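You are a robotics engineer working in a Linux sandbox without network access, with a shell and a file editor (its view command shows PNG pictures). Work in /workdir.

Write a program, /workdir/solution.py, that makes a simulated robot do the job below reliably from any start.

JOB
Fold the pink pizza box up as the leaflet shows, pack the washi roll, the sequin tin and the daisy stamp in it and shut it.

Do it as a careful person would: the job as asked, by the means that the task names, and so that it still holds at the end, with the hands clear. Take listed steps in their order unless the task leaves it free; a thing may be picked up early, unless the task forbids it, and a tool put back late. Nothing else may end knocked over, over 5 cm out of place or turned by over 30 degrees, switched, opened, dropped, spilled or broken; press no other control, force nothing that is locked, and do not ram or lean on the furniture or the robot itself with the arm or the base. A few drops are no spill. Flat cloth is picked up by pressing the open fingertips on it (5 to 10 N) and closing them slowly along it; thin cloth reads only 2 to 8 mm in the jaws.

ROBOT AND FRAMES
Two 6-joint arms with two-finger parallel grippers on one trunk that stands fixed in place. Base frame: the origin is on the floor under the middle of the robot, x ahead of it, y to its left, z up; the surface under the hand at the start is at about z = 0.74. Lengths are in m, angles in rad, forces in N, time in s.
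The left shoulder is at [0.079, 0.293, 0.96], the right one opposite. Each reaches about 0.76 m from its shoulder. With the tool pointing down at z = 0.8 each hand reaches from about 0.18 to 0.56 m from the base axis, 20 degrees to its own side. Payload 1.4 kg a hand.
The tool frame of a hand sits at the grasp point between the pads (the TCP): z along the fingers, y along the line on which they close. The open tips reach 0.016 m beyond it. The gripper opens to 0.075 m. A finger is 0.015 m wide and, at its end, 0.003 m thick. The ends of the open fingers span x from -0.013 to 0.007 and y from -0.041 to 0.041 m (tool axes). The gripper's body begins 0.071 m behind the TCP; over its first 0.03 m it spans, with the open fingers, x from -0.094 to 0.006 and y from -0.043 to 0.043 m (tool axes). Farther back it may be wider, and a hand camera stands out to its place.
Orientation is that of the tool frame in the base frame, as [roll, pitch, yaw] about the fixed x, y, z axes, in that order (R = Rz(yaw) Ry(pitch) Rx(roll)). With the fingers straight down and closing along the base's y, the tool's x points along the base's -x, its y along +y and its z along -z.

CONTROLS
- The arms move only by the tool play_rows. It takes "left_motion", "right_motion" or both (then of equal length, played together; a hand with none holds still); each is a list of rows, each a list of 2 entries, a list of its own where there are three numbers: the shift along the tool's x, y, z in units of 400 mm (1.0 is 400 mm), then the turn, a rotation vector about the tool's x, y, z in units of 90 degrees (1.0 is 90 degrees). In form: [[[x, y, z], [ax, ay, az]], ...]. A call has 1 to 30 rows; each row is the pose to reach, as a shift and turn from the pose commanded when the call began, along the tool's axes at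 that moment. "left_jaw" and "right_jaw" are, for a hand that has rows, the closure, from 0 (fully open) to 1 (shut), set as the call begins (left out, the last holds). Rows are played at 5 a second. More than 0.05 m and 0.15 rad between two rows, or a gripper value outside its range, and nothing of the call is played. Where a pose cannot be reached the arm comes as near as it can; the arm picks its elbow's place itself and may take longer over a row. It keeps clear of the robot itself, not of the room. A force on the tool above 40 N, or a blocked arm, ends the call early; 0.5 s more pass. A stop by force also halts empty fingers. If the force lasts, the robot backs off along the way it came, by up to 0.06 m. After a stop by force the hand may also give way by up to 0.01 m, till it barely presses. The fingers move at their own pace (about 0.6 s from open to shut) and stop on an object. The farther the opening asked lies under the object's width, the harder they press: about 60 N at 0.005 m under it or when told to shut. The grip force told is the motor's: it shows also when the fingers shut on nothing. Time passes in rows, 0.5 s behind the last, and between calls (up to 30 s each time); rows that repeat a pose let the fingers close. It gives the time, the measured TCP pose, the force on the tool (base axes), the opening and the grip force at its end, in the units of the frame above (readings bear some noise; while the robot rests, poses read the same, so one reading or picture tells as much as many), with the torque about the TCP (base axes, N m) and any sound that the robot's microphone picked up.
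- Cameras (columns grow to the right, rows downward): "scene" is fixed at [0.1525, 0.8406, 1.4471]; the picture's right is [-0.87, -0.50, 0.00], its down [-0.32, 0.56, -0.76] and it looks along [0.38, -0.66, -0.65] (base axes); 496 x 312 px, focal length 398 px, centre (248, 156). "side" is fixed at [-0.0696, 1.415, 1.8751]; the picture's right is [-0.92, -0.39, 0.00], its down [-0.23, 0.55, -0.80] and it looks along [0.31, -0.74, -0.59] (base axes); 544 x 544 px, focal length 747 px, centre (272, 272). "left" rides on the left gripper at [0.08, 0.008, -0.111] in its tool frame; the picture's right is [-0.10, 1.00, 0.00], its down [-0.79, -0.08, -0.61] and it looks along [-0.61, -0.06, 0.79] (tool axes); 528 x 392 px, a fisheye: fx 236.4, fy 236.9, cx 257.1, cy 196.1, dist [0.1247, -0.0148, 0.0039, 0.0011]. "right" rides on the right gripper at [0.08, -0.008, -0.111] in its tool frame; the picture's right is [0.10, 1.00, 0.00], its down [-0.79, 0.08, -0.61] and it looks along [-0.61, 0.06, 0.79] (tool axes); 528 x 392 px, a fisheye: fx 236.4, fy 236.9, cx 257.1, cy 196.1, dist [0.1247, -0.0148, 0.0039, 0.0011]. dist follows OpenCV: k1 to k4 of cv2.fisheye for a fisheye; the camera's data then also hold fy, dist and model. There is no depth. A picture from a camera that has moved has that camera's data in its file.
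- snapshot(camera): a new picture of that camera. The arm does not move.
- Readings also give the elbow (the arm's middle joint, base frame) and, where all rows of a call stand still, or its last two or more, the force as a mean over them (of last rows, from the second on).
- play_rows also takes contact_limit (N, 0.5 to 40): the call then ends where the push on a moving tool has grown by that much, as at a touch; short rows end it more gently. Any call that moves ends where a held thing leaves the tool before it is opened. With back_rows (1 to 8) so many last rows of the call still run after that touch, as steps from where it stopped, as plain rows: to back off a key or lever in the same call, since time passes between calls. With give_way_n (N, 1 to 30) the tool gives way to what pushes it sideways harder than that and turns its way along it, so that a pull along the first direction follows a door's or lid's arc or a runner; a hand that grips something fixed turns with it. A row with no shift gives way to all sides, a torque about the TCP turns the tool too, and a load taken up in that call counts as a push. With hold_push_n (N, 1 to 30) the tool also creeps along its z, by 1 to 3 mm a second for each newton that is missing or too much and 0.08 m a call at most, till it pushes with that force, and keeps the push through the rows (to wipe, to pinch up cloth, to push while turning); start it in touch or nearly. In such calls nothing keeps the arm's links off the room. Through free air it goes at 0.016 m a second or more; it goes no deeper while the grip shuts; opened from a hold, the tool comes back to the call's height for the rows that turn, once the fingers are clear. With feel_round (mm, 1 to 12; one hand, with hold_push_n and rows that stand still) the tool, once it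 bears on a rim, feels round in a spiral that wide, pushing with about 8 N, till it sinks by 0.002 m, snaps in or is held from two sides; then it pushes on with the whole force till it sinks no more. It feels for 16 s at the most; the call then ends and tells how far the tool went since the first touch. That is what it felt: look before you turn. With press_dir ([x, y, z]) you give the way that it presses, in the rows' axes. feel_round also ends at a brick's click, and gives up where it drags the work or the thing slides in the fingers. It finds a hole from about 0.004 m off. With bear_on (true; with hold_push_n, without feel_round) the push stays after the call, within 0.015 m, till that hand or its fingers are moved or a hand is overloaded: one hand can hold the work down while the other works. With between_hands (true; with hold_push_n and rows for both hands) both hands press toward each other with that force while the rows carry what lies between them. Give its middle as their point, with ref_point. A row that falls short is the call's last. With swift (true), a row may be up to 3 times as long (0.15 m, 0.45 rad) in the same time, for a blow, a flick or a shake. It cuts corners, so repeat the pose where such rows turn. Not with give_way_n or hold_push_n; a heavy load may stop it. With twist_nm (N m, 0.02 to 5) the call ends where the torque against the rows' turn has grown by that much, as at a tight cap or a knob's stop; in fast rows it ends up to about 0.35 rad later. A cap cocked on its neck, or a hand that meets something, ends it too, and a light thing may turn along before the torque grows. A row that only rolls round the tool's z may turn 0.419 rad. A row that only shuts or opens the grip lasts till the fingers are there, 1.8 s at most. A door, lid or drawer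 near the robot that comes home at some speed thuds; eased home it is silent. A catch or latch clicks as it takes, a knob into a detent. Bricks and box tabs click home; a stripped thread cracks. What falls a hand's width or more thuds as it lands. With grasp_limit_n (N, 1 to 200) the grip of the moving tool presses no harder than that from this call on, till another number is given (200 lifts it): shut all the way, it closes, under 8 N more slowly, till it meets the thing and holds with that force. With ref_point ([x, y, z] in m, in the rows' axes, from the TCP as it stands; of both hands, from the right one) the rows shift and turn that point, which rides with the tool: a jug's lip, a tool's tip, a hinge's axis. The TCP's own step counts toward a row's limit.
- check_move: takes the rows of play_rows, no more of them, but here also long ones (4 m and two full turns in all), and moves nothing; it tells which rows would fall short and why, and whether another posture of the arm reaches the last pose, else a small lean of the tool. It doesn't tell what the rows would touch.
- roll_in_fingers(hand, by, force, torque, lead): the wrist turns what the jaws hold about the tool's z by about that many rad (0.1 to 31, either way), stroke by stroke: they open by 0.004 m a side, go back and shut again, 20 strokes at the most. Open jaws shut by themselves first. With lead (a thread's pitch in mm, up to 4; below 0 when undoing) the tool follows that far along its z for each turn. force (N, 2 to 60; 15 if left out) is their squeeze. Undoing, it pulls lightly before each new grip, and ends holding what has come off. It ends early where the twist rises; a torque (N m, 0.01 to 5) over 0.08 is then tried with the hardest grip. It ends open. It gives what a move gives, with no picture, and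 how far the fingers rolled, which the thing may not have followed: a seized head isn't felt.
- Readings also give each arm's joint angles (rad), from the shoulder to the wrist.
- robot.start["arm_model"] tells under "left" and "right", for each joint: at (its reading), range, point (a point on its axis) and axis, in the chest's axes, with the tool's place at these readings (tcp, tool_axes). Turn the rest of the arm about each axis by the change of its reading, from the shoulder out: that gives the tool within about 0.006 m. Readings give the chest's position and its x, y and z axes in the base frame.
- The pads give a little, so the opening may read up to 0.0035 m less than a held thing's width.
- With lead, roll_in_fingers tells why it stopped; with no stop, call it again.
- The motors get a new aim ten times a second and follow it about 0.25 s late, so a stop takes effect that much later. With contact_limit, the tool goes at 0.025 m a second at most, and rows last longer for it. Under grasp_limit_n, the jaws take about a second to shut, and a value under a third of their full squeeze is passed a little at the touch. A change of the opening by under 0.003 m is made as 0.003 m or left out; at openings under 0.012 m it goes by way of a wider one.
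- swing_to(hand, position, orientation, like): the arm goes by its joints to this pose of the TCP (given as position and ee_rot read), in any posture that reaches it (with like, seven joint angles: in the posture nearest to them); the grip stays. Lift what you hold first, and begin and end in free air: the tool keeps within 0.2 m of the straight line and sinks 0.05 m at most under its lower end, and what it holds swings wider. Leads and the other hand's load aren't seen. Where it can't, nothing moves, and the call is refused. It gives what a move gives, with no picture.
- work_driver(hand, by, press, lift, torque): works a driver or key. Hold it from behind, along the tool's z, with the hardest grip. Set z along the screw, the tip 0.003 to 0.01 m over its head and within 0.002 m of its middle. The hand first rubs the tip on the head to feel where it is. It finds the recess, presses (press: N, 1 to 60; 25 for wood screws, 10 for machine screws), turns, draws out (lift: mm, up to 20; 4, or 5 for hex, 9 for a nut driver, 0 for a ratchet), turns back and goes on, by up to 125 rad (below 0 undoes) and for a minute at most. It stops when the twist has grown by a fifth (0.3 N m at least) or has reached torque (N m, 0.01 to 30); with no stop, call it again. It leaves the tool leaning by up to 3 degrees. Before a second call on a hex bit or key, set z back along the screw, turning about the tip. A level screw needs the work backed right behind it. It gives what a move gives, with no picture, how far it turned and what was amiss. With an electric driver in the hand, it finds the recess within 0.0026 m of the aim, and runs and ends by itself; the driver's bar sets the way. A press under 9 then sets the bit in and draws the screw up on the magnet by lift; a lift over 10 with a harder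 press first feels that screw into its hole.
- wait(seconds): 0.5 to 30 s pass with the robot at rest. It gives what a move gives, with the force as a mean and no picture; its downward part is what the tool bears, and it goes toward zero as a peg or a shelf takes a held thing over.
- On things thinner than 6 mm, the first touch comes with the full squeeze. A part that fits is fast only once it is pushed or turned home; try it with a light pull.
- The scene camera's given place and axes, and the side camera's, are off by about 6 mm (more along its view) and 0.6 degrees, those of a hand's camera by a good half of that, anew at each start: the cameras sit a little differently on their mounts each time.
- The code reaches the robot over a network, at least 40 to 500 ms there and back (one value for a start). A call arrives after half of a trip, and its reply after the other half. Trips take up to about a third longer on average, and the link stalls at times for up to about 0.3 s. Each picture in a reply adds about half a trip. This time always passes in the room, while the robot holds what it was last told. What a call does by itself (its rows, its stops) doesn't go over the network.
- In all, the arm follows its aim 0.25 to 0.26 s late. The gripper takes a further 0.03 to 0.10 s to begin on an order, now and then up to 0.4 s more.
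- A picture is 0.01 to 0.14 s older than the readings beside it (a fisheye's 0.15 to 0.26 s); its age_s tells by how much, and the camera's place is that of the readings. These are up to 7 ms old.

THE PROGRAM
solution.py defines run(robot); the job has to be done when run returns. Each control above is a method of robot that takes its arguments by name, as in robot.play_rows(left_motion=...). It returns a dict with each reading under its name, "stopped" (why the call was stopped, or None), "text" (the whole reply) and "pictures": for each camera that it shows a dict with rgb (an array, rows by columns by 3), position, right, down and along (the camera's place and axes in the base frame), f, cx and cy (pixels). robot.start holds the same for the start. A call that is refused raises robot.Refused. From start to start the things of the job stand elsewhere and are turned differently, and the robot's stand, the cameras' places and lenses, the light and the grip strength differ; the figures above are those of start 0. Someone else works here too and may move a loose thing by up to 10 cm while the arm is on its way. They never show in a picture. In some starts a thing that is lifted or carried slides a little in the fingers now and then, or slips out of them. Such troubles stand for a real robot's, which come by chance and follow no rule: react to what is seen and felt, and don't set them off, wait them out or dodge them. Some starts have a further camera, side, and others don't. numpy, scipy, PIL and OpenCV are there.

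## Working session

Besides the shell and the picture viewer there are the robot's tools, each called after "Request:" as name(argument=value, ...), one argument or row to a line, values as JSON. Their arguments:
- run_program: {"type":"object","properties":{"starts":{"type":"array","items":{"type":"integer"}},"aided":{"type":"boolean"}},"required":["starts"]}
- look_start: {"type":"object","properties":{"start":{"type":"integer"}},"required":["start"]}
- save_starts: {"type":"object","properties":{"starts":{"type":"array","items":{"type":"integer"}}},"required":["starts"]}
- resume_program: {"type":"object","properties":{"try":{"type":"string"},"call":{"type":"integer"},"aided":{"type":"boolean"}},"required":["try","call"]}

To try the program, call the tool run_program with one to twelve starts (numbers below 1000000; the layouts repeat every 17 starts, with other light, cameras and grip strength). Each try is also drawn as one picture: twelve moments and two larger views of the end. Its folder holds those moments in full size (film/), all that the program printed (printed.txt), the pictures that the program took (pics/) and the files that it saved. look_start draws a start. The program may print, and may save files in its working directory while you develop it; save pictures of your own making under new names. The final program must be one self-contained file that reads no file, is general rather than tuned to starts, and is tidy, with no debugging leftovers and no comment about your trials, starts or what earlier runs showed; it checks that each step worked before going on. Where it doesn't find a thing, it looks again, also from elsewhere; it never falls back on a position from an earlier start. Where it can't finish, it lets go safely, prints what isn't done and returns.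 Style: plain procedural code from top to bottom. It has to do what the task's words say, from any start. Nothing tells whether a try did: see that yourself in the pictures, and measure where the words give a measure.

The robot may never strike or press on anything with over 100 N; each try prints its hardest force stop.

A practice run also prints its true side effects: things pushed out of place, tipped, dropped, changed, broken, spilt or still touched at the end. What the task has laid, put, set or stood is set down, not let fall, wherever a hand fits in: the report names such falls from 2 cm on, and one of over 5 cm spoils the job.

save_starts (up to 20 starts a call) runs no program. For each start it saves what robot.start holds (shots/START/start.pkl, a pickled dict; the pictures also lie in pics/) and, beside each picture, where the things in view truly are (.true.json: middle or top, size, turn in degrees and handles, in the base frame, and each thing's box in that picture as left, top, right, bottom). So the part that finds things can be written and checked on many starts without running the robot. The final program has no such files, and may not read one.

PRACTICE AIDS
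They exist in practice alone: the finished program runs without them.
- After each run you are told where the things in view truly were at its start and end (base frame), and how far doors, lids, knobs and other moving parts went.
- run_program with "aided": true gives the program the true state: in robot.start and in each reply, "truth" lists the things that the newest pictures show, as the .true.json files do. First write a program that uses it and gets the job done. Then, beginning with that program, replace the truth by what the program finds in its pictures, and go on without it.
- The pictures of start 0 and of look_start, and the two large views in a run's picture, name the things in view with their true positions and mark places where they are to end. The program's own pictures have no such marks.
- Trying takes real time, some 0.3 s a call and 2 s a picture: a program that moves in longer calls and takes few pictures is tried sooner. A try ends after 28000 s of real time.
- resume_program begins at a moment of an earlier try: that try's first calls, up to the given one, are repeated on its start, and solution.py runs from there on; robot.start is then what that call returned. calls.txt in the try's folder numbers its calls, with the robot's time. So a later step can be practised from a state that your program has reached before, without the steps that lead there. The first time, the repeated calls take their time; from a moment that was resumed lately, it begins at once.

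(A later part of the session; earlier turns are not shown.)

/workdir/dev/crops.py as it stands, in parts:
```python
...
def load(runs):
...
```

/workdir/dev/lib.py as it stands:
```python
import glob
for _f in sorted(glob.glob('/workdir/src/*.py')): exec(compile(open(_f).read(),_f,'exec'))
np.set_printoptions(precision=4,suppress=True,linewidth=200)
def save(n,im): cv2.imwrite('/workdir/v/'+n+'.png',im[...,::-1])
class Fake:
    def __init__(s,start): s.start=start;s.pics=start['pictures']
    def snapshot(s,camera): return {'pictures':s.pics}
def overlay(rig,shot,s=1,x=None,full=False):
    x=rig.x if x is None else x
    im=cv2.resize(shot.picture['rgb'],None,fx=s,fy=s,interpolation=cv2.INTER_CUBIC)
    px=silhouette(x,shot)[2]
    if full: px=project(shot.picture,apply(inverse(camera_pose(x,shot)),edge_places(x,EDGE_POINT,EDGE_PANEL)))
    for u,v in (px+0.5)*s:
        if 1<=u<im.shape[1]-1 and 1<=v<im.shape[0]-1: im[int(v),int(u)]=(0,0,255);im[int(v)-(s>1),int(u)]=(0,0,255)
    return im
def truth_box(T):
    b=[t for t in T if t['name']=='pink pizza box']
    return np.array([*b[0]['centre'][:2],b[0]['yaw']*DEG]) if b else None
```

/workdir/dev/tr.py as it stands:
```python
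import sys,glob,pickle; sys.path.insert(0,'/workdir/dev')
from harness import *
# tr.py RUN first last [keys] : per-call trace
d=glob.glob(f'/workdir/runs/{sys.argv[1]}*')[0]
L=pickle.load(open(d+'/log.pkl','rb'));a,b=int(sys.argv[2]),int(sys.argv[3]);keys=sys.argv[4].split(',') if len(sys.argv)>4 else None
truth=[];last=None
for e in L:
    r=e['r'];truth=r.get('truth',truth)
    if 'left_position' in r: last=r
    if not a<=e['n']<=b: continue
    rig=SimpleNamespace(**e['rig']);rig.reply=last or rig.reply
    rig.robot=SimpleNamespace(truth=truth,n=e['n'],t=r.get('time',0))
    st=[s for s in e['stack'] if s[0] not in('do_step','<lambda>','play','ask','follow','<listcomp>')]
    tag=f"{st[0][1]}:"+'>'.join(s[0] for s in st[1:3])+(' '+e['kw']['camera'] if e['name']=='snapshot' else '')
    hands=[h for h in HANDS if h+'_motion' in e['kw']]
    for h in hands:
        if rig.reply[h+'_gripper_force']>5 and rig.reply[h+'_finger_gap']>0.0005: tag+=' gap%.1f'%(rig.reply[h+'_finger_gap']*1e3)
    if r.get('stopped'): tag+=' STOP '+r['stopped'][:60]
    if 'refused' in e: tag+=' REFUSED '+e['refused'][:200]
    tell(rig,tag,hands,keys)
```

View /workdir/v/ends.png

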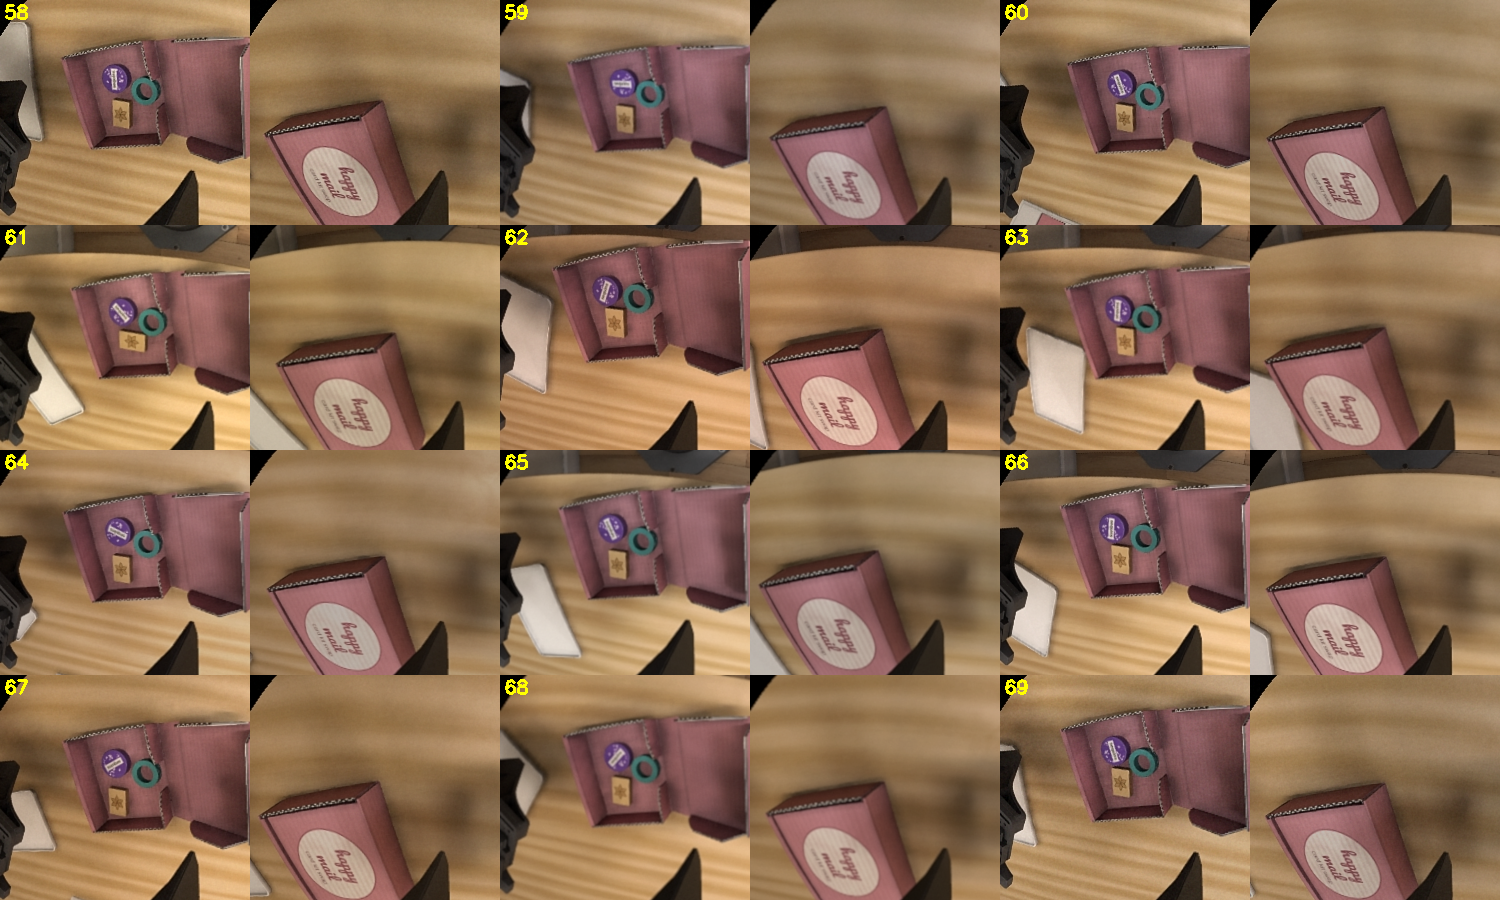

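```bash
cd /workdir && grep -h "#17" runs/098*/trace.txt | cut -c1-170; sed -n 1,80p dev/harness.py | cut -c1-200
```

```text
[493 1257s] #17 shut the lid: Ls=89 Lfe=90 Rfe=90 Lbe=89 fw=89 top=87 in=92 bw=87 lid=92 Lw=89 flap=88 box 416,170,9 est+5-0-1 wa(-3,36,11) se(-26,-13,11) da(27,-10,12)
[450 1218s] #17 shut the lid: Ls=89 Lfe=90 Rfe=90 Lbe=90 Rbe=90 fw=89 top=87 in=92 bw=90 lid=91 Lw=88 flap=89 box 421,177,9 est-2-5-1 wa(-5,42,11) se(-27,0,11) da(36,-10,
[462 1224s] #17 shut the lid: Ls=89 Lfe=90 Rfe=90 Lbe=90 Rbe=90 fw=89 top=87 in=92 bw=90 lid=91 Lw=89 flap=89 box 416,174,8 est+6-1-0 wa(-4,34,11) se(-27,-12,11)
[461 1214s] #17 shut the lid: Ls=89 Rs=89 Lfe=90 Rfe=90 Lbe=89 fw=89 top=89 in=90 bw=87 lid=92 Lw=88 Rw=90 flap=88 box 406,169,8 est+13-1+0 da(26,-12,12)
[439 1179s] #17 shut the lid: Ls=89 Lfe=90 Lbe=90 Rbe=90 fw=89 top=87 in=92 bw=90 lid=91 Lw=88 flap=89 box 418,172,9 est+4-2-1 wa(-2,39,11) se(-25,-7,11) da(27,-8,12)
[461 1203s] #17 shut the lid: Ls=89 Rs=89 Lfe=90 Rfe=90 Lbe=90 fw=89 top=85 in=94 bw=90 lid=91 Lw=88 Rw=91 flap=89 box 416,173,9 est+2-3-1 da(28,-8,12)
[463 1396s] #17 shut the lid: Ls=89 Lfe=90 Lbe=89 Rbe=89 fw=89 top=88 in=92 bw=87 Lw=88 flap=87 box 417,171,9 est+4-1-0 wa(-4,40,11) se(-25,-7,11) da(28,-9,12)
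[513 1299s] #17 shut the lid: Ls=89 Lfe=90 Rfe=90 Lbe=90 Rbe=90 fw=89 top=87 in=92 bw=90 lid=91 Lw=89 flap=89 box 420,171,9 est-0+2-0 wa(-4,37,11) se(-30,-7,11) da(29,-13
[452 1275s] #17 shut the lid: Ls=89 Rs=89 Lfe=90 Rfe=90 Lbe=90 fw=89 top=87 in=92 bw=90 lid=91 Lw=88 Rw=91 flap=89 box 420,171,8 est+3-1+0 da(32,-14,12)
[458 1192s] #17 shut the lid: Ls=89 Lfe=90 Rfe=90 Lbe=90 Rbe=90 fw=89 top=86 in=94 bw=90 lid=91 Lw=89 flap=89 box 422,168,9 est-1+2-1 da(28,-13,12)
[473 1238s] #17 shut the lid: Ls=89 Rs=89 Lfe=90 Rfe=90 Lbe=90 Rbe=90 fw=89 top=87 in=92 bw=90 lid=91 Lw=89 Rw=90 flap=89 box 419,176,9 est-0-4-1 da(25,-11,12)
[470 1294s] #17 shut the lid: Ls=89 Lfe=90 Rfe=90 Lbe=89 Rbe=89 fw=89 top=87 in=92 bw=87 lid=92 Lw=88 flap=87 box 420,166,8 est+3+2+0 se(-32,-3,11) da(31,-4,12)
import sys,pickle,time,os,traceback
import lib
from lib import *
SHORT={'left side':'Ls','right side':'Rs','left front ear':'Lfe','right front ear':'Rfe','left back ear':'Lbe','right back ear':'Rbe','front wall':'fw','wall top':'top','inner wall':'in','back wall':'
class Spy:
    def __init__(s,robot): s.r=robot;s.start=robot.start;s.Refused=robot.Refused;s.n=0;s.log=[];s.truth=robot.start.get('truth',[]);s.rig=None;s.t=robot.start['time']
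    def __getattr__(s,name):
        def f(**kw):
            s.n+=1
            r=getattr(s.r,name)(**kw)
            if 'truth' in r: s.truth=r['truth']
            s.t=r.get('time',s.t)
            odd=[k+': '+str(r[k])[:150] for k in r if not k.startswith(('left_','right_','chest','left joints','right joints')) and k not in ('time','text','pictures','truth','taken') and r[k] is not 
            if odd: print('   [%d]'%s.n,odd)
            s.log.append(dict(n=s.n,name=name,kw=kw,r={k:v for k,v in r.items() if k!='text'},rig=packrig(s.rig) if s.rig else None))
            return r
        return f
def packrig(rig):
    import copy
    return {k:copy.deepcopy(v) for k,v in vars(rig).items() if k!='robot'}
def angles(rig):
    return {SHORT[t['name'][15:]]:t['now'] for t in rig.robot.truth if 'now' in t}
def tell(rig,tag='',hands=(),keys=None):
    a=angles(rig);b=[t for t in rig.robot.truth if t['name']=='pink pizza box']
    s=f"[{rig.robot.n} {rig.robot.t:.0f}s] {tag} "+' '.join(f'{k}={a[k]:.0f}' for k in SHORT.values() if k in a and (abs(a[k])>0.9 if keys is None else k in keys))
    if b: s+=f" box {b[0]['centre'][0]*1e3:.0f},{b[0]['centre'][1]*1e3:.0f},{b[0]['yaw']:.0f}"+(f" tilt {b[0]['tilt']}" if b[0]['tilt'] else '')
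    B=inverse(box_pose(rig.x))
    if b:
        e=rig.x[SLOT['box']]-truth_box(rig.robot.truth);s+=f" est{e[0]*1e3:+.0f}{e[1]*1e3:+.0f}{((e[2]/DEG+180)%360-180):+.0f}"
    if b and getattr(rig,'things',None):
        TB=inverse(pose((*b[0]['centre'][:2],TABLE),turn(Z,b[0]['yaw']*DEG)))
        for t in rig.robot.truth:
            if t['name'] in rig.things and (keys is None or t['name'][0]+t['name'][1] in keys):
                p=apply(TB,t['centre'])*1e3;e=(rig.things[t['name']][:2]-t['centre'][:2])*1e3
                s+=f" {t['name'][:2]}({p[0]:.0f},{p[1]:.0f},{p[2]:.0f}"+(f" tilt{t['tilt']}" if t.get('tilt') else '')+(f" e{e[0]:+.0f}{e[1]:+.0f}" if abs(e).max()<30 else '')+")"
    for h in hands:
        p=(B@tip_pose(rig,h))[:3,3]*1e3;e=p-(B@rig.aim[h])[:3,3]*1e3
        s+=f" |{h[0]} at {p[0]:.0f},{p[1]:.0f},{p[2]:.1f} err {e[0]:.1f},{e[1]:.1f},{e[2]:.1f} F {np.round(B[:3,:3]@rig.reply[h+'_wrist_force']).astype(int)}"
    print(s)
def mark(rig,name):
    d=packrig(rig);d['n']=rig.robot.n
    pickle.dump(d,open(f'mark_{name}.pkl','wb'));print(f'MARK {name} call {rig.robot.n}')
def begin(robot,resume=None):
    spy=Spy(robot)
    if resume:
        d=pickle.load(open('/workdir/runs/%s/mark_%s.pkl'%resume,'rb'));spy.n=d.pop('n')
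        rig=SimpleNamespace(robot=spy,**d)
        if not hasattr(rig,'push'): rig.push={'left':np.zeros(3),'right':-Z*8}
        if not hasattr(rig,'shapes'): rig.shapes=[]
        if not hasattr(rig,'clicks'): rig.clicks=getattr(rig,'heard','').count('click')
        k=ENDS[-1]-len(rig.x);rig.x=np.pad(rig.x,(0,k));rig.cov=np.pad(rig.cov,(0,k))
        if 'left_position' in robot.start: rig.reply=robot.start
    else: rig=new_rig(spy)
    spy.rig=rig
    return rig
def finish(rig): pickle.dump(rig.robot.log,open('log.pkl','wb'))
def tz(rig,name):
    t=[t for t in rig.robot.truth if t['name']=='pink pizza box '+name]
    return round((t[0]['centre'][2]-TABLE)*1e3) if t else None
```

```bash
cd /workdir && python3 dev/tr.py 098_start57 456 470 bw,lid,flap,Lw,Rw | cut -c1-200; echo; python3 dev/tr.py 098_start56 459 473 bw,lid,flap,Lw,Rw | cut -c1-200; python3 - <<'E'
import pickle,glob
for d in sorted(glob.glob('/workdir/runs/098*')):
    L=pickle.load(open(d+'/log.pkl','rb'))
    out=[]
    for e in L[-9:]:
        t={x['name'][15:]:x['now'] for x in e['r'].get('truth',[]) if 'now' in x}
        if t and e['name']!='snapshot': out.append('%s/%s/%s'%(t.get('back wall'),t.get('lid'),t.get('lid flap')))
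    print(d[-7:],' '.join(out),[e['r'].get('heard') for e in L[-20:] if e['r'].get('heard')])
E
```

```text
[456 1250s] 386:swing_lid_over>bear bw=90 lid=60 Rw=90 flap=64 box 420,168,9 est+1+1-0 |r at -1,-61,51.2 err -0.7,1.5,0.2 F [-4  0  3]
[457 1252s] 386:swing_lid_over>go bw=90 lid=60 Lw=88 Rw=90 flap=64 box 420,167,8 est+1+2+1 |r at 0,-117,77.0 err 0.3,-2.0,-3.0 F [ 6  2 -1]
[458 1254s] 387:tuck_flap>go bw=90 lid=60 Lw=88 Rw=90 flap=64 box 420,167,8 est+1+2+1 |r at 1,-61,119.3 err 1.2,3.8,0.5 F [-8 -5  0]
[459 1256s] 387:tuck_flap>go bw=90 lid=61 Lw=88 Rw=90 flap=67 box 420,167,8 est+1+2+1 |r at -2,-63,101.4 err -1.9,2.1,0.7 F [0 0 3]
[460 1262s] 387:tuck_flap bw=90 lid=80 Rw=90 flap=101 box 420,167,8 est+1+2+1 |l at -0,32,58.9 err -0.3,2.7,1.3 F [-3  5  9] |r at 1,-61,53.5 err 0.8,-1.7,-1.1 F [ 0 -3  0]
[461 1264s] 387:tuck_flap bw=90 lid=81 Lw=88 Rw=90 flap=96 box 420,167,8 est+1+2+1 |l at -0,31,58.5 err -0.3,2.3,0.9 F [-3  4  9] |r at 0,-103,70.2 err 0.5,-3.4,-4.8 F [ 7  3 -1]
[462 1266s] 389: bw=90 lid=90 Lw=88 Rw=90 flap=90 box 420,167,8 est+1+2+1 |l at -1,31,52.3 err -0.5,2.4,1.4 F [-3  3  9]
[463 1277s] 390:pause bw=90 lid=90 Lw=88 Rw=90 flap=90 box 420,166,8 est+1+3+1
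[464 1280s] 391:travel bw=90 lid=91 Lw=88 Rw=90 flap=90 box 420,166,8 est+1+3+1 |r at -123,-185,128.4 err -3.5,-1.2,-1.6 F [4 4 0]
[465 1281s] 392:lift_off>bear bw=90 lid=91 Lw=88 Rw=90 flap=90 box 420,166,8 est+1+3+1 |l at -0,30,52.1 err -0.0,1.7,1.2 F [0 1 5]
[466 1285s] 392:lift_off>go bw=87 lid=92 Lw=88 Rw=90 flap=87 box 420,166,8 est+1+3+1 |l at -2,31,192.6 err -1.8,2.6,-7.4 F [ 0  1 -3]
[467 1290s] 393:pause bw=87 lid=92 Lw=88 Rw=90 flap=87 box 420,166,8 est+1+3+1
[468 1294s] 394:look_from>travel bw=87 lid=92 Lw=88 flap=87 box 420,166,8 est+1+3+1 |l at -61,206,127.5 err 0.5,4.0,-2.5 F [ 1 -1  2] |r at -122,-183,126.5 err -2.0,0.7,-3.5 F [0 1 2]
[469 0s] 394:look_from>look left bw=87 lid=92 Lw=88 flap=87 box 420,166,8 est+1+3+1
[470 0s] 394:look_from>look right bw=87 lid=92 Lw=88 flap=87 box 420,166,8 est+1+3+1

[459 1195s] 386:swing_lid_over>bear bw=90 lid=61 Rw=90 flap=64 box 419,178,10 est+2-5-1 |r at 0,-61,51.8 err 0.2,1.0,0.8 F [-2 -1  2]
[460 1197s] 386:swing_lid_over>go bw=90 lid=60 Lw=89 Rw=90 flap=64 box 419,176,9 est+2-3-0 |r at -0,-117,76.1 err -0.1,-1.9,-3.9 F [ 6  2 -1]
[461 1199s] 387:tuck_flap>go bw=90 lid=60 Lw=89 Rw=90 flap=64 box 419,176,9 est+2-3-0 |r at 2,-63,115.6 err 1.8,1.2,-2.1 F [-8 -3  0]
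[462 1201s] 387:tuck_flap>go bw=90 lid=61 Lw=89 Rw=90 flap=66 box 419,176,9 est+2-3-0 |r at -1,-65,101.0 err -1.4,-0.4,1.4 F [-1  1  3]
[463 1206s] 387:tuck_flap bw=90 lid=80 Rw=90 flap=101 box 419,176,9 est+2-3-0 |l at -2,30,59.1 err -2.1,0.5,1.5 F [-4  4  9] |r at -1,-61,53.0 err -0.5,-2.3,-1.5 F [ 3 -2  1]
[464 1209s] 387:tuck_flap bw=90 lid=81 Rw=90 flap=96 box 419,176,9 est+2-3-0 |l at -2,30,58.9 err -2.1,0.6,1.2 F [-3  3 10] |r at -2,-102,70.4 err -1.8,-2.3,-4.6 F [ 4  2 -1]
[465 1210s] 389: bw=90 lid=90 Lw=89 Rw=90 flap=90 box 419,176,9 est+2-3-0 |l at -2,28,52.2 err -2.2,0.1,1.3 F [-4  4  8]
[466 1221s] 390:pause bw=90 lid=90 Lw=89 Rw=90 flap=90 box 419,176,9 est+2-3-0
[467 1224s] 391:travel bw=90 lid=90 Lw=89 Rw=90 flap=90 box 419,176,9 est+2-3-0 |r at -121,-189,130.0 err 0.2,-2.0,0.0 F [3 2 0]
[468 1225s] 392:lift_off>bear bw=90 lid=90 Lw=89 Rw=90 flap=90 box 419,176,9 est+2-3-0 |l at -2,28,51.8 err -2.3,-0.1,0.8 F [-3  1  3]
[469 1229s] 392:lift_off>go bw=90 lid=91 Lw=89 Rw=90 flap=89 box 419,176,9 est+2-3-0 |l at -4,29,196.0 err -3.7,0.6,-4.0 F [-2  1 -2]
[470 1234s] 393:pause bw=90 lid=91 Lw=89 Rw=90 flap=89 box 419,176,9 est+2-3-0
[471 1238s] 394:look_from>travel bw=90 lid=91 Lw=89 flap=89 box 419,176,9 est+2-3-0 |l at -63,199,128.3 err -2.0,0.7,-1.7 F [ 0 -1  2] |r at -121,-189,128.1 err 0.3,-2.0,-1.9 F [0 1 1]
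[472 0s] 394:look_from>look left bw=90 lid=91 Lw=89 flap=89 box 419,176,9 est+2-3-0
[473 0s] 394:look_from>look right bw=90 lid=91 Lw=89 Rw=90 flap=89 box 419,176,9 est+2-3-0
start46 90.5/89.7/90.5 90.5/89.9/90.3 90.5/90.0/90.3 90.3/90.2/90.1 87.3/91.8/87.7 87.3/91.8/87.7 87.3/None/87.7 []
start47 90.5/89.9/90.4 90.5/90.2/90.1 90.5/90.2/90.1 90.3/90.4/89.9 89.7/90.9/89.2 89.7/90.9/89.2 89.7/90.9/89.2 []
start48 90.5/89.9/90.4 90.5/90.1/90.2 90.5/90.1/90.2 90.3/90.3/89.9 89.8/90.8/89.3 89.8/90.8/89.3 89.8/90.8/89.3 []
start49 90.5/89.9/90.4 90.5/90.1/90.2 90.4/90.2/90.1 90.3/90.4/89.9 87.2/91.6/87.8 87.2/91.6/87.8 87.2/91.6/87.8 []
start50 90.5/90.5/89.8 90.5/90.8/89.5 90.5/90.9/89.4 90.4/91.0/89.3 89.9/91.4/88.7 89.9/91.4/88.7 89.9/91.4/88.7 []
start51 90.5/90.0/90.3 90.5/90.3/90.0 90.5/90.4/89.9 90.4/90.5/89.8 89.9/91.0/89.2 89.9/91.0/89.2 89.9/None/89.2 []
start52 90.5/90.3/90.0 90.5/90.6/89.7 90.5/90.7/89.6 90.3/90.9/89.4 87.3/92.3/87.2 87.3/92.3/87.2 87.3/None/87.2 []
start53 90.5/90.1/90.2 90.5/90.4/89.9 90.5/90.5/89.8 90.4/90.5/89.7 89.8/91.1/89.0 89.8/91.1/89.0 89.8/91.1/89.0 []
start54 90.5/90.4/89.9 90.5/90.7/89.6 90.5/90.7/89.6 90.4/90.9/89.4 89.9/91.3/88.8 89.9/91.3/88.8 89.9/91.3/88.8 []
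start55 90.5/90.4/89.9 90.5/90.7/89.6 90.5/90.8/89.5 90.3/91.0/89.3 89.9/91.4/88.8 89.9/91.4/88.8 89.9/None/88.8 []
start56 90.5/89.7/90.5 90.5/90.0/90.3 90.5/90.1/90.2 90.3/90.3/90.0 89.8/90.8/89.3 89.8/90.8/89.3 89.8/90.8/89.3 []
start57 90.5/90.2/90.1 90.5/90.5/89.8 90.5/90.6/89.7 90.3/90.8/89.5 87.3/92.4/87.2 87.3/92.4/87.2 87.3/92.4/87.2 []
```

Request:
run_program(
  starts=[70,71,72,73,74,1000,2001,3002,4003,5004,6005,7006],
)

```text
start 70: the program ran to its end; ended at 1309 s after 506 calls; force stops 0; side effects: none; picture: runs/100_start70/film.png
truly, at the start (base frame, m): pink pizza box middle [0.424, 0.111, 0.741], turned 28.0 degrees; washi roll middle [0.486, -0.208, 0.752], turned 128.0 degrees; pink pizza box inside top [0.423, 0.112, 0.743], turned 28.0 degrees; sequin tin middle [0.414, -0.234, 0.752], turned 140.0 degrees; daisy stamp middle [0.37, -0.294, 0.753], turned 120.0 degrees; pink pizza box left side middle [0.335, 0.064, 0.741], turned to -0.0 degrees (shut 90.0, open 0.0); pink pizza box left back ear middle [0.292, 0.146, 0.741], turned to 0.0 degrees (shut 90.0, open 0.0); pink pizza box left front ear middle [0.379, -0.02, 0.741], turned to -0.0 degrees (shut 90.0, open 0.0); goods tray middle [0.422, -0.243, 0.746], turned 128.0 degrees; pink pizza box back wall middle [0.38, 0.193, 0.741], turned to -0.0 degrees (shut 90.0, open 0.0); pink pizza box left lid wing middle [0.258, 0.232, 0.741], turned to 0.0 degrees (shut 90.0, open 0.0); pink pizza box front wall middle [0.467, 0.028, 0.741], turned to -0.0 degrees (shut 90.0, open 0.0); pink pizza box wall top middle [0.48, 0.004, 0.741], turned to -0.0 degrees (shut 90.0, open 0.0); pink pizza box inner wall middle [0.492, -0.02, 0.741], turned to 0.0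 degrees (shut 90.0, open 0.0); pink pizza box lid middle [0.339, 0.271, 0.741], turned to 0.0 degrees (shut 90.0, open 0.0); pink pizza box right side middle [0.513, 0.157, 0.741], turned to -0.0 degrees (shut 90.0, open 0.0)
truly, at the end (base frame, m): pink pizza box middle [0.422, 0.166, 0.741], turned 9.0 degrees; washi roll middle [0.416, 0.204, 0.751], turned -148.0 degrees; pink pizza box inside top [0.422, 0.168, 0.743], turned 9.0 degrees; sequin tin middle [0.4, 0.148, 0.751], turned -116.0 degrees; daisy stamp middle [0.449, 0.153, 0.752], turned 175.0 degrees; pink pizza box left front ear middle [0.385, 0.094, 0.766], turned to 89.6 degrees (shut 90.0, open 0.0); pink pizza box left back ear middle [0.363, 0.224, 0.766], turned to 89.6 degrees (shut 90.0, open 0.0); pink pizza box back wall middle [0.412, 0.234, 0.766], turned to 89.7 degrees (shut 90.0, open 0.0); pink pizza box wall top middle [0.432, 0.101, 0.79], turned to 87.3 degrees (shut 90.0, open 0.0); pink pizza box front wall middle [0.433, 0.097, 0.766], turned to 89.4 degrees (shut 90.0, open 0.0); pink pizza box inner wall middle [0.432, 0.104, 0.766], turned to 91.8 degrees (shut 90.0, open 0.0); pink pizza box lid flap middle [0.431, 0.108, 0.769], turned to 89.3 degrees (shut 90.0, open 0.0); pink pizza box right back ear middle [0.462, 0.239, 0.766], turned to 89.6 degrees (shut 90.0, open 0.0); pink pizza box left side middle [0.346, 0.154, 0.766], turned to 89.2 degrees (shut 90.0, open 0.0); pink pizza box left lid wing middle [0.35, 0.157, 0.771], turned to 88.5 degrees (shut 90.0, open 0.0); pink pizza box lid middle [0.422, 0.171, 0.789], turned to 90.8 degrees (shut 90.0, open 0.0)
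truly, parts that move: pink pizza box left side turns from 90 (shut) to 0 (open) degrees: -0 at the start, -0 to 142.2 on the way, 89.2 at the end; pink pizza box left back ear turns from 90 (shut) to 0 (open) degrees: 0 at the start, -12.5 to 147.8 on the way, 89.6 at the end; pink pizza box left front ear turns from 90 (shut) to 0 (open) degrees: -0 at the start, -12.3 to 148.2 on the way, 89.6 at the end; pink pizza box back wall turns from 90 (shut) to 0 (open) degrees: -0 at the start, -1.2 to 90.5 on the way, 89.7 at the end; pink pizza box left lid wing turns from 90 (shut) to 0 (open) degrees: 0 at the start, -0.6 to 150.8 on the way, 88.5 at the end; pink pizza box front wall turns from 90 (shut) to 0 (open) degrees: -0 at the start, -1.3 to 90.9 on the way, 89.4 at the end; pink pizza box wall top turns from 90 (shut) to 0 (open) degrees: -0 at the start, -0.2 to 97.7 on the way, 87.3 at the end; pink pizza box inner wall turns from 90 (shut) to 0 (open) degrees: 0 at the start, 0 to 107.5 on the way, 91.8 at the end

start 71: the program ran to its end; ended at 1308 s after 457 calls; force stops 0; side effects: none; picture: runs/100_start71/film.png
truly, at the start (base frame, m): pink pizza box middle [0.443, 0.106, 0.741], turned -74.0 degrees; washi roll middle [0.613, -0.11, 0.752], turned -172.0 degrees; pink pizza box inside top [0.444, 0.106, 0.743], turned -74.0 degrees; sequin tin middle [0.599, -0.185, 0.752], turned -160.0 degrees; daisy stamp middle [0.629, -0.253, 0.753], turned -180.0 degrees; pink pizza box inner wall middle [0.3, 0.066, 0.741], turned to -0.0 degrees (shut 90.0, open 0.0); pink pizza box wall top middle [0.326, 0.073, 0.741], turned to -0.0 degrees (shut 90.0, open 0.0); pink pizza box front wall middle [0.353, 0.081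, 0.741], turned to -0.0 degrees (shut 90.0, open 0.0); pink pizza box right front ear middle [0.378, -0.017, 0.741], turned to -0.0 degrees (shut 90.0, open 0.0); pink pizza box left front ear middle [0.324, 0.177, 0.741], turned to -0.0 degrees (shut 90.0, open 0.0); pink pizza box right side middle [0.469, 0.009, 0.741], turned to -0.0 degrees (shut 90.0, open 0.0); pink pizza box left side middle [0.416, 0.203, 0.741], turned to -0.0 degrees (shut 90.0, open 0.0); goods tray middle [0.611, -0.183, 0.746], turned -172.0 degrees; pink pizza box back wall middle [0.532, 0.131, 0.741], turned to -0.0 degrees (shut 90.0, open 0.0); pink pizza box right back ear middle [0.559, 0.034, 0.741], turned to 0.0 degrees (shut 90.0, open 0.0); pink pizza box left back ear middle [0.505, 0.227, 0.741], turned to 0.0 degrees (shut 90.0, open 0.0)
truly, at the end (base frame, m): pink pizza box middle [0.419, 0.169, 0.741], turned 9.0 degrees; washi roll middle [0.409, 0.209, 0.751], turned -103.0 degrees; sequin tin middle [0.392, 0.159, 0.751], turned -58.0 degrees; daisy stamp middle [0.454, 0.159, 0.752], turned 174.0 degrees; pink pizza box left back ear middle [0.36, 0.227, 0.766], turned to 89.6 degrees (shut 90.0, open 0.0); pink pizza box left front ear middle [0.383, 0.097, 0.766], turned to 89.6 degrees (shut 90.0, open 0.0); pink pizza box back wall middle [0.408, 0.238, 0.766], turned to 89.8 degrees (shut 90.0, open 0.0); pink pizza box wall top middle [0.43, 0.104, 0.79], turned to 86.4 degrees (shut 90.0, open 0.0); pink pizza box front wall middle [0.43, 0.101, 0.766], turned to 89.4 degrees (shut 90.0, open 0.0); pink pizza box inner wall middle [0.429, 0.108, 0.766], turned to 92.8 degrees (shut 90.0, open 0.0); pink pizza box lid flap middle [0.428, 0.111, 0.768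], turned to 88.9 degrees (shut 90.0, open 0.0); pink pizza box left side middle [0.343, 0.157, 0.766], turned to 89.3 degrees (shut 90.0, open 0.0); pink pizza box left lid wing middle [0.347, 0.161, 0.77], turned to 88.4 degrees (shut 90.0, open 0.0); pink pizza box lid middle [0.418, 0.174, 0.788], turned to 91.3 degrees (shut 90.0, open 0.0); pink pizza box right front ear middle [0.477, 0.112, 0.766], turned to 89.6 degrees (shut 90.0, open 0.0); pink pizza box right lid wing middle [0.49, 0.183, 0.77], turned to 90.2 degrees (shut 90.0, open 0.0)
truly, parts that move: pink pizza box inner wall turns from 90 (shut) to 0 (open) degrees: -0 at the start, -0 to 109.5 on the way, 92.8 at the end; pink pizza box wall top turns from 90 (shut) to 0 (open) degrees: -0 at the start, -0.2 to 97.6 on the way, 86.4 at the end; pink pizza box front wall turns from 90 (shut) to 0 (open) degrees: -0 at the start, -1.1 to 91.3 on the way, 89.4 at the end; pink pizza box right front ear turns from 90 (shut) to 0 (open) degrees: -0 at the start, -12.3 to 148.3 on the way, 89.6 at the end; pink pizza box left front ear turns from 90 (shut) to 0 (open) degrees: -0 at the start, -11.5 to 148 on the way, 89.6 at the end; pink pizza box right side turns from 90 (shut) to 0 (open) degrees: -0 at the start, -0 to 142.2 on the way, 89.3 at the end; pink pizza box left side turns from 90 (shut) to 0 (open) degrees: -0 at the start, -0 to 141.8 on the way, 89.3 at the end; pink pizza box back wall turns from 90 (shut) to 0 (open) degrees: -0 at the start, -0.9 to 90.5 on the way, 89.8 at the end

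start 72: the program ran to its end; ended at 1229 s after 449 calls; force stops 0; side effects: none; picture: runs/100_start72/film.png
truly, at the start (base frame, m): pink pizza box middle [0.273, 0.241, 0.741], turned -45.0 degrees; washi roll middle [0.293, -0.051, 0.752], turned -103.0 degrees; pink pizza box inside top [0.274, 0.243, 0.743], turned -45.0 degrees; sequin tin middle [0.357, -0.091, 0.752], turned -91.0 degrees; daisy stamp middle [0.432, -0.088, 0.753], turned -111.0 degrees; pink pizza box back wall middle [0.339, 0.307, 0.741], turned to -0.0 degrees (shut 90.0, open 0.0); pink pizza box right side middle [0.344, 0.17, 0.741], turned to -0.0 degrees (shut 90.0, open 0.0); pink pizza box left side middle [0.202, 0.313, 0.741], turned to -0.0 degrees (shut 90.0, open 0.0); pink pizza box right back ear middle [0.41, 0.236, 0.741], turned to 0.0 degrees (shut 90.0, open 0.0); pink pizza box left back ear middle [0.268, 0.378, 0.741], turned to 0.0 degrees (shut 90.0, open 0.0); pink pizza box front wall middle [0.207, 0.176, 0.741], turned to -0.0 degrees (shut 90.0, open 0.0); pink pizza box lid middle [0.401, 0.37, 0.741], turned to 0.0 degrees (shut 90.0, open 0.0); pink pizza box wall top middle [0.188, 0.156, 0.741], turned to -0.0 degrees (shut 90.0, open 0.0); pink pizza box right front ear middle [0.277, 0.103, 0.741], turned to -0.0 degrees (shut 90.0, open 0.0); pink pizza box left front ear middle [0.135, 0.245, 0.741], turned to -0.0 degrees (shut 90.0, open 0.0); pink pizza box right lid wing middle [0.467, 0.308, 0.741], turned to 0.0 degrees (shut 90.0, open 0.0)
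truly, at the end (base frame, m): pink pizza box middle [0.418, 0.17, 0.741], turned 8.0 degrees; washi roll middle [0.411, 0.209, 0.751], turned -55.0 degrees; pink pizza box inside top [0.418, 0.172, 0.743], turned 8.0 degrees; sequin tin middle [0.391, 0.165, 0.751], turned -11.0 degrees; daisy stamp middle [0.45, 0.165, 0.752], turned 173.0 degrees; goods tray middle [0.362, -0.079, 0.746], turned -103.0 degrees; pink pizza box left back ear middle [0.36, 0.228, 0.766], turned to 89.6 degrees (shut 90.0, open 0.0); pink pizza box left front ear middle [0.38, 0.098, 0.766], turned to 89.6 degrees (shut 90.0, open 0.0); pink pizza box back wall middle [0.409, 0.239, 0.766], turned to 89.8 degrees (shut 90.0, open 0.0); pink pizza box wall top middle [0.428, 0.105, 0.79], turned to 87.2 degrees (shut 90.0, open 0.0); pink pizza box front wall middle [0.428, 0.102, 0.766], turned to 89.4 degrees (shut 90.0, open 0.0); pink pizza box inner wall middle [0.427, 0.109, 0.766], turned to 92.0 degrees (shut 90.0, open 0.0); pink pizza box lid flap middle [0.427, 0.112, 0.769], turned to 89.5 degrees (shut 90.0, open 0.0); pink pizza box right back ear middle [0.458, 0.242, 0.766], turned to 89.6 degrees (shut 90.0, open 0.0); pink pizza box left side middle [0.342, 0.159, 0.766], turned to 89.2 degrees (shut 90.0, open 0.0); pink pizza box left lid wing middle [0.346, 0.162, 0.771], turned to 88.7 degrees (shut 90.0, open 0.0)
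truly, parts that move: pink pizza box back wall turns from 90 (shut) to 0 (open) degrees: -0 at the start, -0.8 to 90.5 on the way, 89.8 at the end; pink pizza box right side turns from 90 (shut) to 0 (open) degrees: -0 at the start, -0 to 142 on the way, 89.2 at the end; pink pizza box left side turns from 90 (shut) to 0 (open) degrees: -0 at the start, -0 to 141.4 on the way, 89.2 at the end; pink pizza box right back ear turns from 90 (shut) to 0 (open) degrees: 0 at the start, -12.2 to 148 on the way, 89.6 at the end; pink pizza box left back ear turns from 90 (shut) to 0 (open) degrees: 0 at the start, -10.9 to 147.7 on the way, 89.6 at the end; pink pizza box front wall turns from 90 (shut) to 0 (open) degrees: -0 at the start, -0.8 to 91.1 on the way, 89.4 at the end; pink pizza box lid turns from 90 (shut) to 0 (open) degrees: 0 at the start, -0.8 to 90.6 on the way, 90.6 at the end; pink pizza box wall top turns from 90 (shut) to 0 (open) degrees: -0 at the start, -0.2 to 97.6 on the way, 87.2 at the end

start 73: the program ran to its end; ended at 1312 s after 472 calls; force stops 0; side effects: none; picture: runs/100_start73/film.png
truly, at the start (base frame, m): pink pizza box middle [0.51, 0.081, 0.741], turned -46.0 degrees; washi roll middle [0.491, -0.198, 0.752], turned -138.0 degrees; pink pizza box inside top [0.511, 0.082, 0.743], turned -46.0 degrees; sequin tin middle [0.522, -0.267, 0.752], turned -126.0 degrees; daisy stamp middle [0.586, -0.307, 0.753], turned -146.0 degrees; pink pizza box left front ear middle [0.372, 0.088, 0.741], turned to -0.0 degrees (shut 90.0, open 0.0); pink pizza box inner wall middle [0.403, -0.021, 0.741], turned to 0.0 degrees (shut 90.0, open 0.0); pink pizza box wall top middle [0.423, -0.002, 0.741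], turned to -0.0 degrees (shut 90.0, open 0.0); goods tray middle [0.531, -0.259, 0.746], turned -138.0 degrees; pink pizza box front wall middle [0.443, 0.017, 0.741], turned to -0.0 degrees (shut 90.0, open 0.0); pink pizza box left side middle [0.441, 0.154, 0.741], turned to -0.0 degrees (shut 90.0, open 0.0); pink pizza box right front ear middle [0.511, -0.057, 0.741], turned to -0.0 degrees (shut 90.0, open 0.0); pink pizza box left back ear middle [0.508, 0.218, 0.741], turned to 0.0 degrees (shut 90.0, open 0.0); pink pizza box right side middle [0.58, 0.008, 0.741], turned to -0.0 degrees (shut 90.0, open 0.0); pink pizza box back wall middle [0.578, 0.145, 0.741], turned to -0.0 degrees (shut 90.0, open 0.0); pink pizza box right back ear middle [0.647, 0.072, 0.741], turned to 0.0 degrees (shut 90.0, open 0.0)
truly, at the end (base frame, m): pink pizza box middle [0.417, 0.174, 0.741], turned 9.0 degrees; washi roll middle [0.409, 0.211, 0.751], turned -59.0 degrees; pink pizza box inside top [0.417, 0.176, 0.743], turned 9.0 degrees; sequin tin middle [0.391, 0.166, 0.751], turned -14.0 degrees; pink pizza box left back ear middle [0.358, 0.231, 0.766], turned to 89.6 degrees (shut 90.0, open 0.0); pink pizza box left front ear middle [0.381, 0.101, 0.766], turned to 89.6 degrees (shut 90.0, open 0.0); pink pizza box back wall middle [0.406, 0.242, 0.766], turned to 89.7 degrees (shut 90.0, open 0.0); pink pizza box wall top middle [0.428, 0.109, 0.79], turned to 86.9 degrees (shut 90.0, open 0.0); pink pizza box front wall middle [0.429, 0.106, 0.766], turned to 89.4 degrees (shut 90.0, open 0.0); pink pizza box right back ear middle [0.456, 0.247, 0.766], turned to 89.6 degrees (shut 90.0, open 0.0); pink pizza box inner wall middle [0.428, 0.113, 0.766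], turned to 92.2 degrees (shut 90.0, open 0.0); pink pizza box lid flap middle [0.427, 0.116, 0.768], turned to 89.0 degrees (shut 90.0, open 0.0); pink pizza box lid middle [0.417, 0.179, 0.789], turned to 91.1 degrees (shut 90.0, open 0.0); pink pizza box left side middle [0.342, 0.161, 0.766], turned to 89.2 degrees (shut 90.0, open 0.0); pink pizza box left lid wing middle [0.346, 0.165, 0.771], turned to 88.7 degrees (shut 90.0, open 0.0); pink pizza box right front ear middle [0.475, 0.117, 0.766], turned to 89.6 degrees (shut 90.0, open 0.0)
truly, parts that move: pink pizza box left front ear turns from 90 (shut) to 0 (open) degrees: -0 at the start, -11 to 148.5 on the way, 89.6 at the end; pink pizza box inner wall turns from 90 (shut) to 0 (open) degrees: 0 at the start, 0 to 106.8 on the way, 92.2 at the end; pink pizza box wall top turns from 90 (shut) to 0 (open) degrees: -0 at the start, -0.3 to 97.4 on the way, 86.9 at the end; pink pizza box front wall turns from 90 (shut) to 0 (open) degrees: -0 at the start, -0 to 91.5 on the way, 89.4 at the end; pink pizza box left side turns from 90 (shut) to 0 (open) degrees: -0 at the start, -0 to 141.6 on the way, 89.2 at the end; pink pizza box right front ear turns from 90 (shut) to 0 (open) degrees: -0 at the start, -10.9 to 147.8 on the way, 89.6 at the end; pink pizza box left back ear turns from 90 (shut) to 0 (open) degrees: 0 at the start, -11.3 to 147.4 on the way, 89.6 at the end; pink pizza box right side turns from 90 (shut) to 0 (open) degrees: -0 at the start, -0 to 141.5 on the way, 89.2 at the end

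start 74: the program ran to its end; ended at 1264 s after 455 calls; force stops 0; side effects: none; picture: runs/100_start74/film.png
truly, at the start (base frame, m): pink pizza box middle [0.466, 0.123, 0.741], turned -88.0 degrees; washi roll middle [0.392, -0.301, 0.752], turned -34.0 degrees; pink pizza box inside top [0.467, 0.123, 0.743], turned -88.0 degrees; sequin tin middle [0.453, -0.255, 0.752], turned -22.0 degrees; daisy stamp middle [0.477, -0.185, 0.753], turned -42.0 degrees; pink pizza box inner wall middle [0.318, 0.117, 0.741], turned to 0.0 degrees (shut 90.0, open 0.0); goods tray middle [0.443, -0.249, 0.746], turned -34.0 degrees; pink pizza box wall top middle [0.345, 0.118, 0.741], turned to -0.0 degrees (shut 90.0, open 0.0); pink pizza box front wall middle [0.373, 0.119, 0.741], turned to -0.0 degrees (shut 90.0, open 0.0); pink pizza box right front ear middle [0.375, 0.019, 0.741], turned to -0.0 degrees (shut 90.0, open 0.0); pink pizza box left front ear middle [0.367, 0.22, 0.741], turned to -0.0 degrees (shut 90.0, open 0.0); pink pizza box right side middle [0.47, 0.023, 0.741], turned to -0.0 degrees (shut 90.0, open 0.0); pink pizza box left side middle [0.462, 0.224, 0.741], turned to -0.0 degrees (shut 90.0, open 0.0); pink pizza box back wall middle [0.559, 0.127, 0.741], turned to -0.0 degrees (shut 90.0, open 0.0); pink pizza box right back ear middle [0.563, 0.027, 0.741], turned to 0.0 degrees (shut 90.0, open 0.0); pink pizza box left back ear middle [0.554, 0.228, 0.741], turned to 0.0 degrees (shut 90.0, open 0.0)
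truly, at the end (base frame, m): pink pizza box middle [0.418, 0.174, 0.741], turned 9.0 degrees; pink pizza box inside top [0.418, 0.176, 0.743], turned 9.0 degrees; daisy stamp middle [0.457, 0.169, 0.752], turned 9.0 degrees; pink pizza box left back ear middle [0.359, 0.232, 0.766], turned to 89.6 degrees (shut 90.0, open 0.0); pink pizza box left front ear middle [0.381, 0.102, 0.766], turned to 89.6 degrees (shut 90.0, open 0.0); pink pizza box back wall middle [0.408, 0.243, 0.766], turned to 89.7 degrees (shut 90.0, open 0.0); pink pizza box wall top middle [0.428, 0.109, 0.79], turned to 86.0 degrees (shut 90.0, open 0.0); pink pizza box front wall middle [0.429, 0.106, 0.766], turned to 89.4 degrees (shut 90.0, open 0.0); pink pizza box right back ear middle [0.457, 0.247, 0.766], turned to 89.6 degrees (shut 90.0, open 0.0); pink pizza box inner wall middle [0.428, 0.113, 0.766], turned to 93.1 degrees (shut 90.0, open 0.0); pink pizza box lid flap middle [0.427, 0.116, 0.767], turned to 88.7 degrees (shut 90.0, open 0.0); pink pizza box lid middle [0.417, 0.18, 0.788], turned to 91.5 degrees (shut 90.0, open 0.0); pink pizza box left side middle [0.342, 0.163, 0.766], turned to 89.3 degrees (shut 90.0, open 0.0); pink pizza box left lid wing middle [0.346, 0.166, 0.77], turned to 89.5 degrees (shut 90.0, open 0.0); pink pizza box right front ear middle [0.475, 0.116, 0.766], turned to 89.6 degrees (shut 90.0, open 0.0); pink pizza box right lid wing middle [0.489, 0.188, 0.77], turned to 89.4 degrees (shut 90.0, open 0.0)
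truly, parts that move: pink pizza box inner wall turns from 90 (shut) to 0 (open) degrees: 0 at the start, 0 to 111.3 on the way, 93.1 at the end; pink pizza box wall top turns from 90 (shut) to 0 (open) degrees: -0 at the start, -0.3 to 97.7 on the way, 86 at the end; pink pizza box front wall turns from 90 (shut) to 0 (open) degrees: -0 at the start, -0 to 91.1 on the way, 89.4 at the end; pink pizza box right front ear turns from 90 (shut) to 0 (open) degrees: -0 at the start, -12.5 to 147.4 on the way, 89.6 at the end; pink pizza box left front ear turns from 90 (shut) to 0 (open) degrees: -0 at the start, -12 to 148.5 on the way, 89.6 at the end; pink pizza box right side turns from 90 (shut) to 0 (open) degrees: -0 at the start, -0 to 142.3 on the way, 89.3 at the end; pink pizza box left side turns from 90 (shut) to 0 (open) degrees: -0 at the start, -0 to 142.1 on the way, 89.3 at the end; pink pizza box back wall turns from 90 (shut) to 0 (open) degrees: -0 at the start, -0.9 to 90.5 on the way, 89.7 at the end

start 1000: the program ran to its end; ended at 1400 s after 473 calls; force stops 0; side effects: none; picture: runs/100_start1000/film.png
truly, at the start (base frame, m): pink pizza box middle [0.46, 0.278, 0.741], turned -160.0 degrees; washi roll middle [0.593, -0.082, 0.752], turned 99.0 degrees; pink pizza box inside top [0.461, 0.277, 0.743], turned -160.0 degrees; sequin tin middle [0.518, -0.07, 0.752], turned 111.0 degrees; daisy stamp middle [0.45, -0.101, 0.753], turned 91.0 degrees; pink pizza box right back ear middle [0.398, 0.157, 0.741], turned to 0.0 degrees (shut 90.0, open 0.0); pink pizza box right side middle [0.366, 0.244, 0.741], turned to -0.0 degrees (shut 90.0, open 0.0); pink pizza box right lid wing middle [0.439, 0.075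, 0.741], turned to 0.0 degrees (shut 90.0, open 0.0); goods tray middle [0.52, -0.082, 0.746], turned 99.0 degrees; pink pizza box right front ear middle [0.334, 0.333, 0.741], turned to -0.0 degrees (shut 90.0, open 0.0); pink pizza box back wall middle [0.492, 0.191, 0.741], turned to -0.0 degrees (shut 90.0, open 0.0); pink pizza box lid middle [0.522, 0.108, 0.741], turned to 0.0 degrees (shut 90.0, open 0.0); pink pizza box lid flap middle [0.551, 0.03, 0.741], turned to 0.0 degrees (shut 90.0, open 0.0); pink pizza box front wall middle [0.429, 0.366, 0.741], turned to -0.0 degrees (shut 90.0, open 0.0); pink pizza box wall top middle [0.419, 0.392, 0.741], turned to -0.0 degrees (shut 90.0, open 0.0); pink pizza box inner wall middle [0.41, 0.417, 0.741], turned to 0.0 degrees (shut 90.0, open 0.0)
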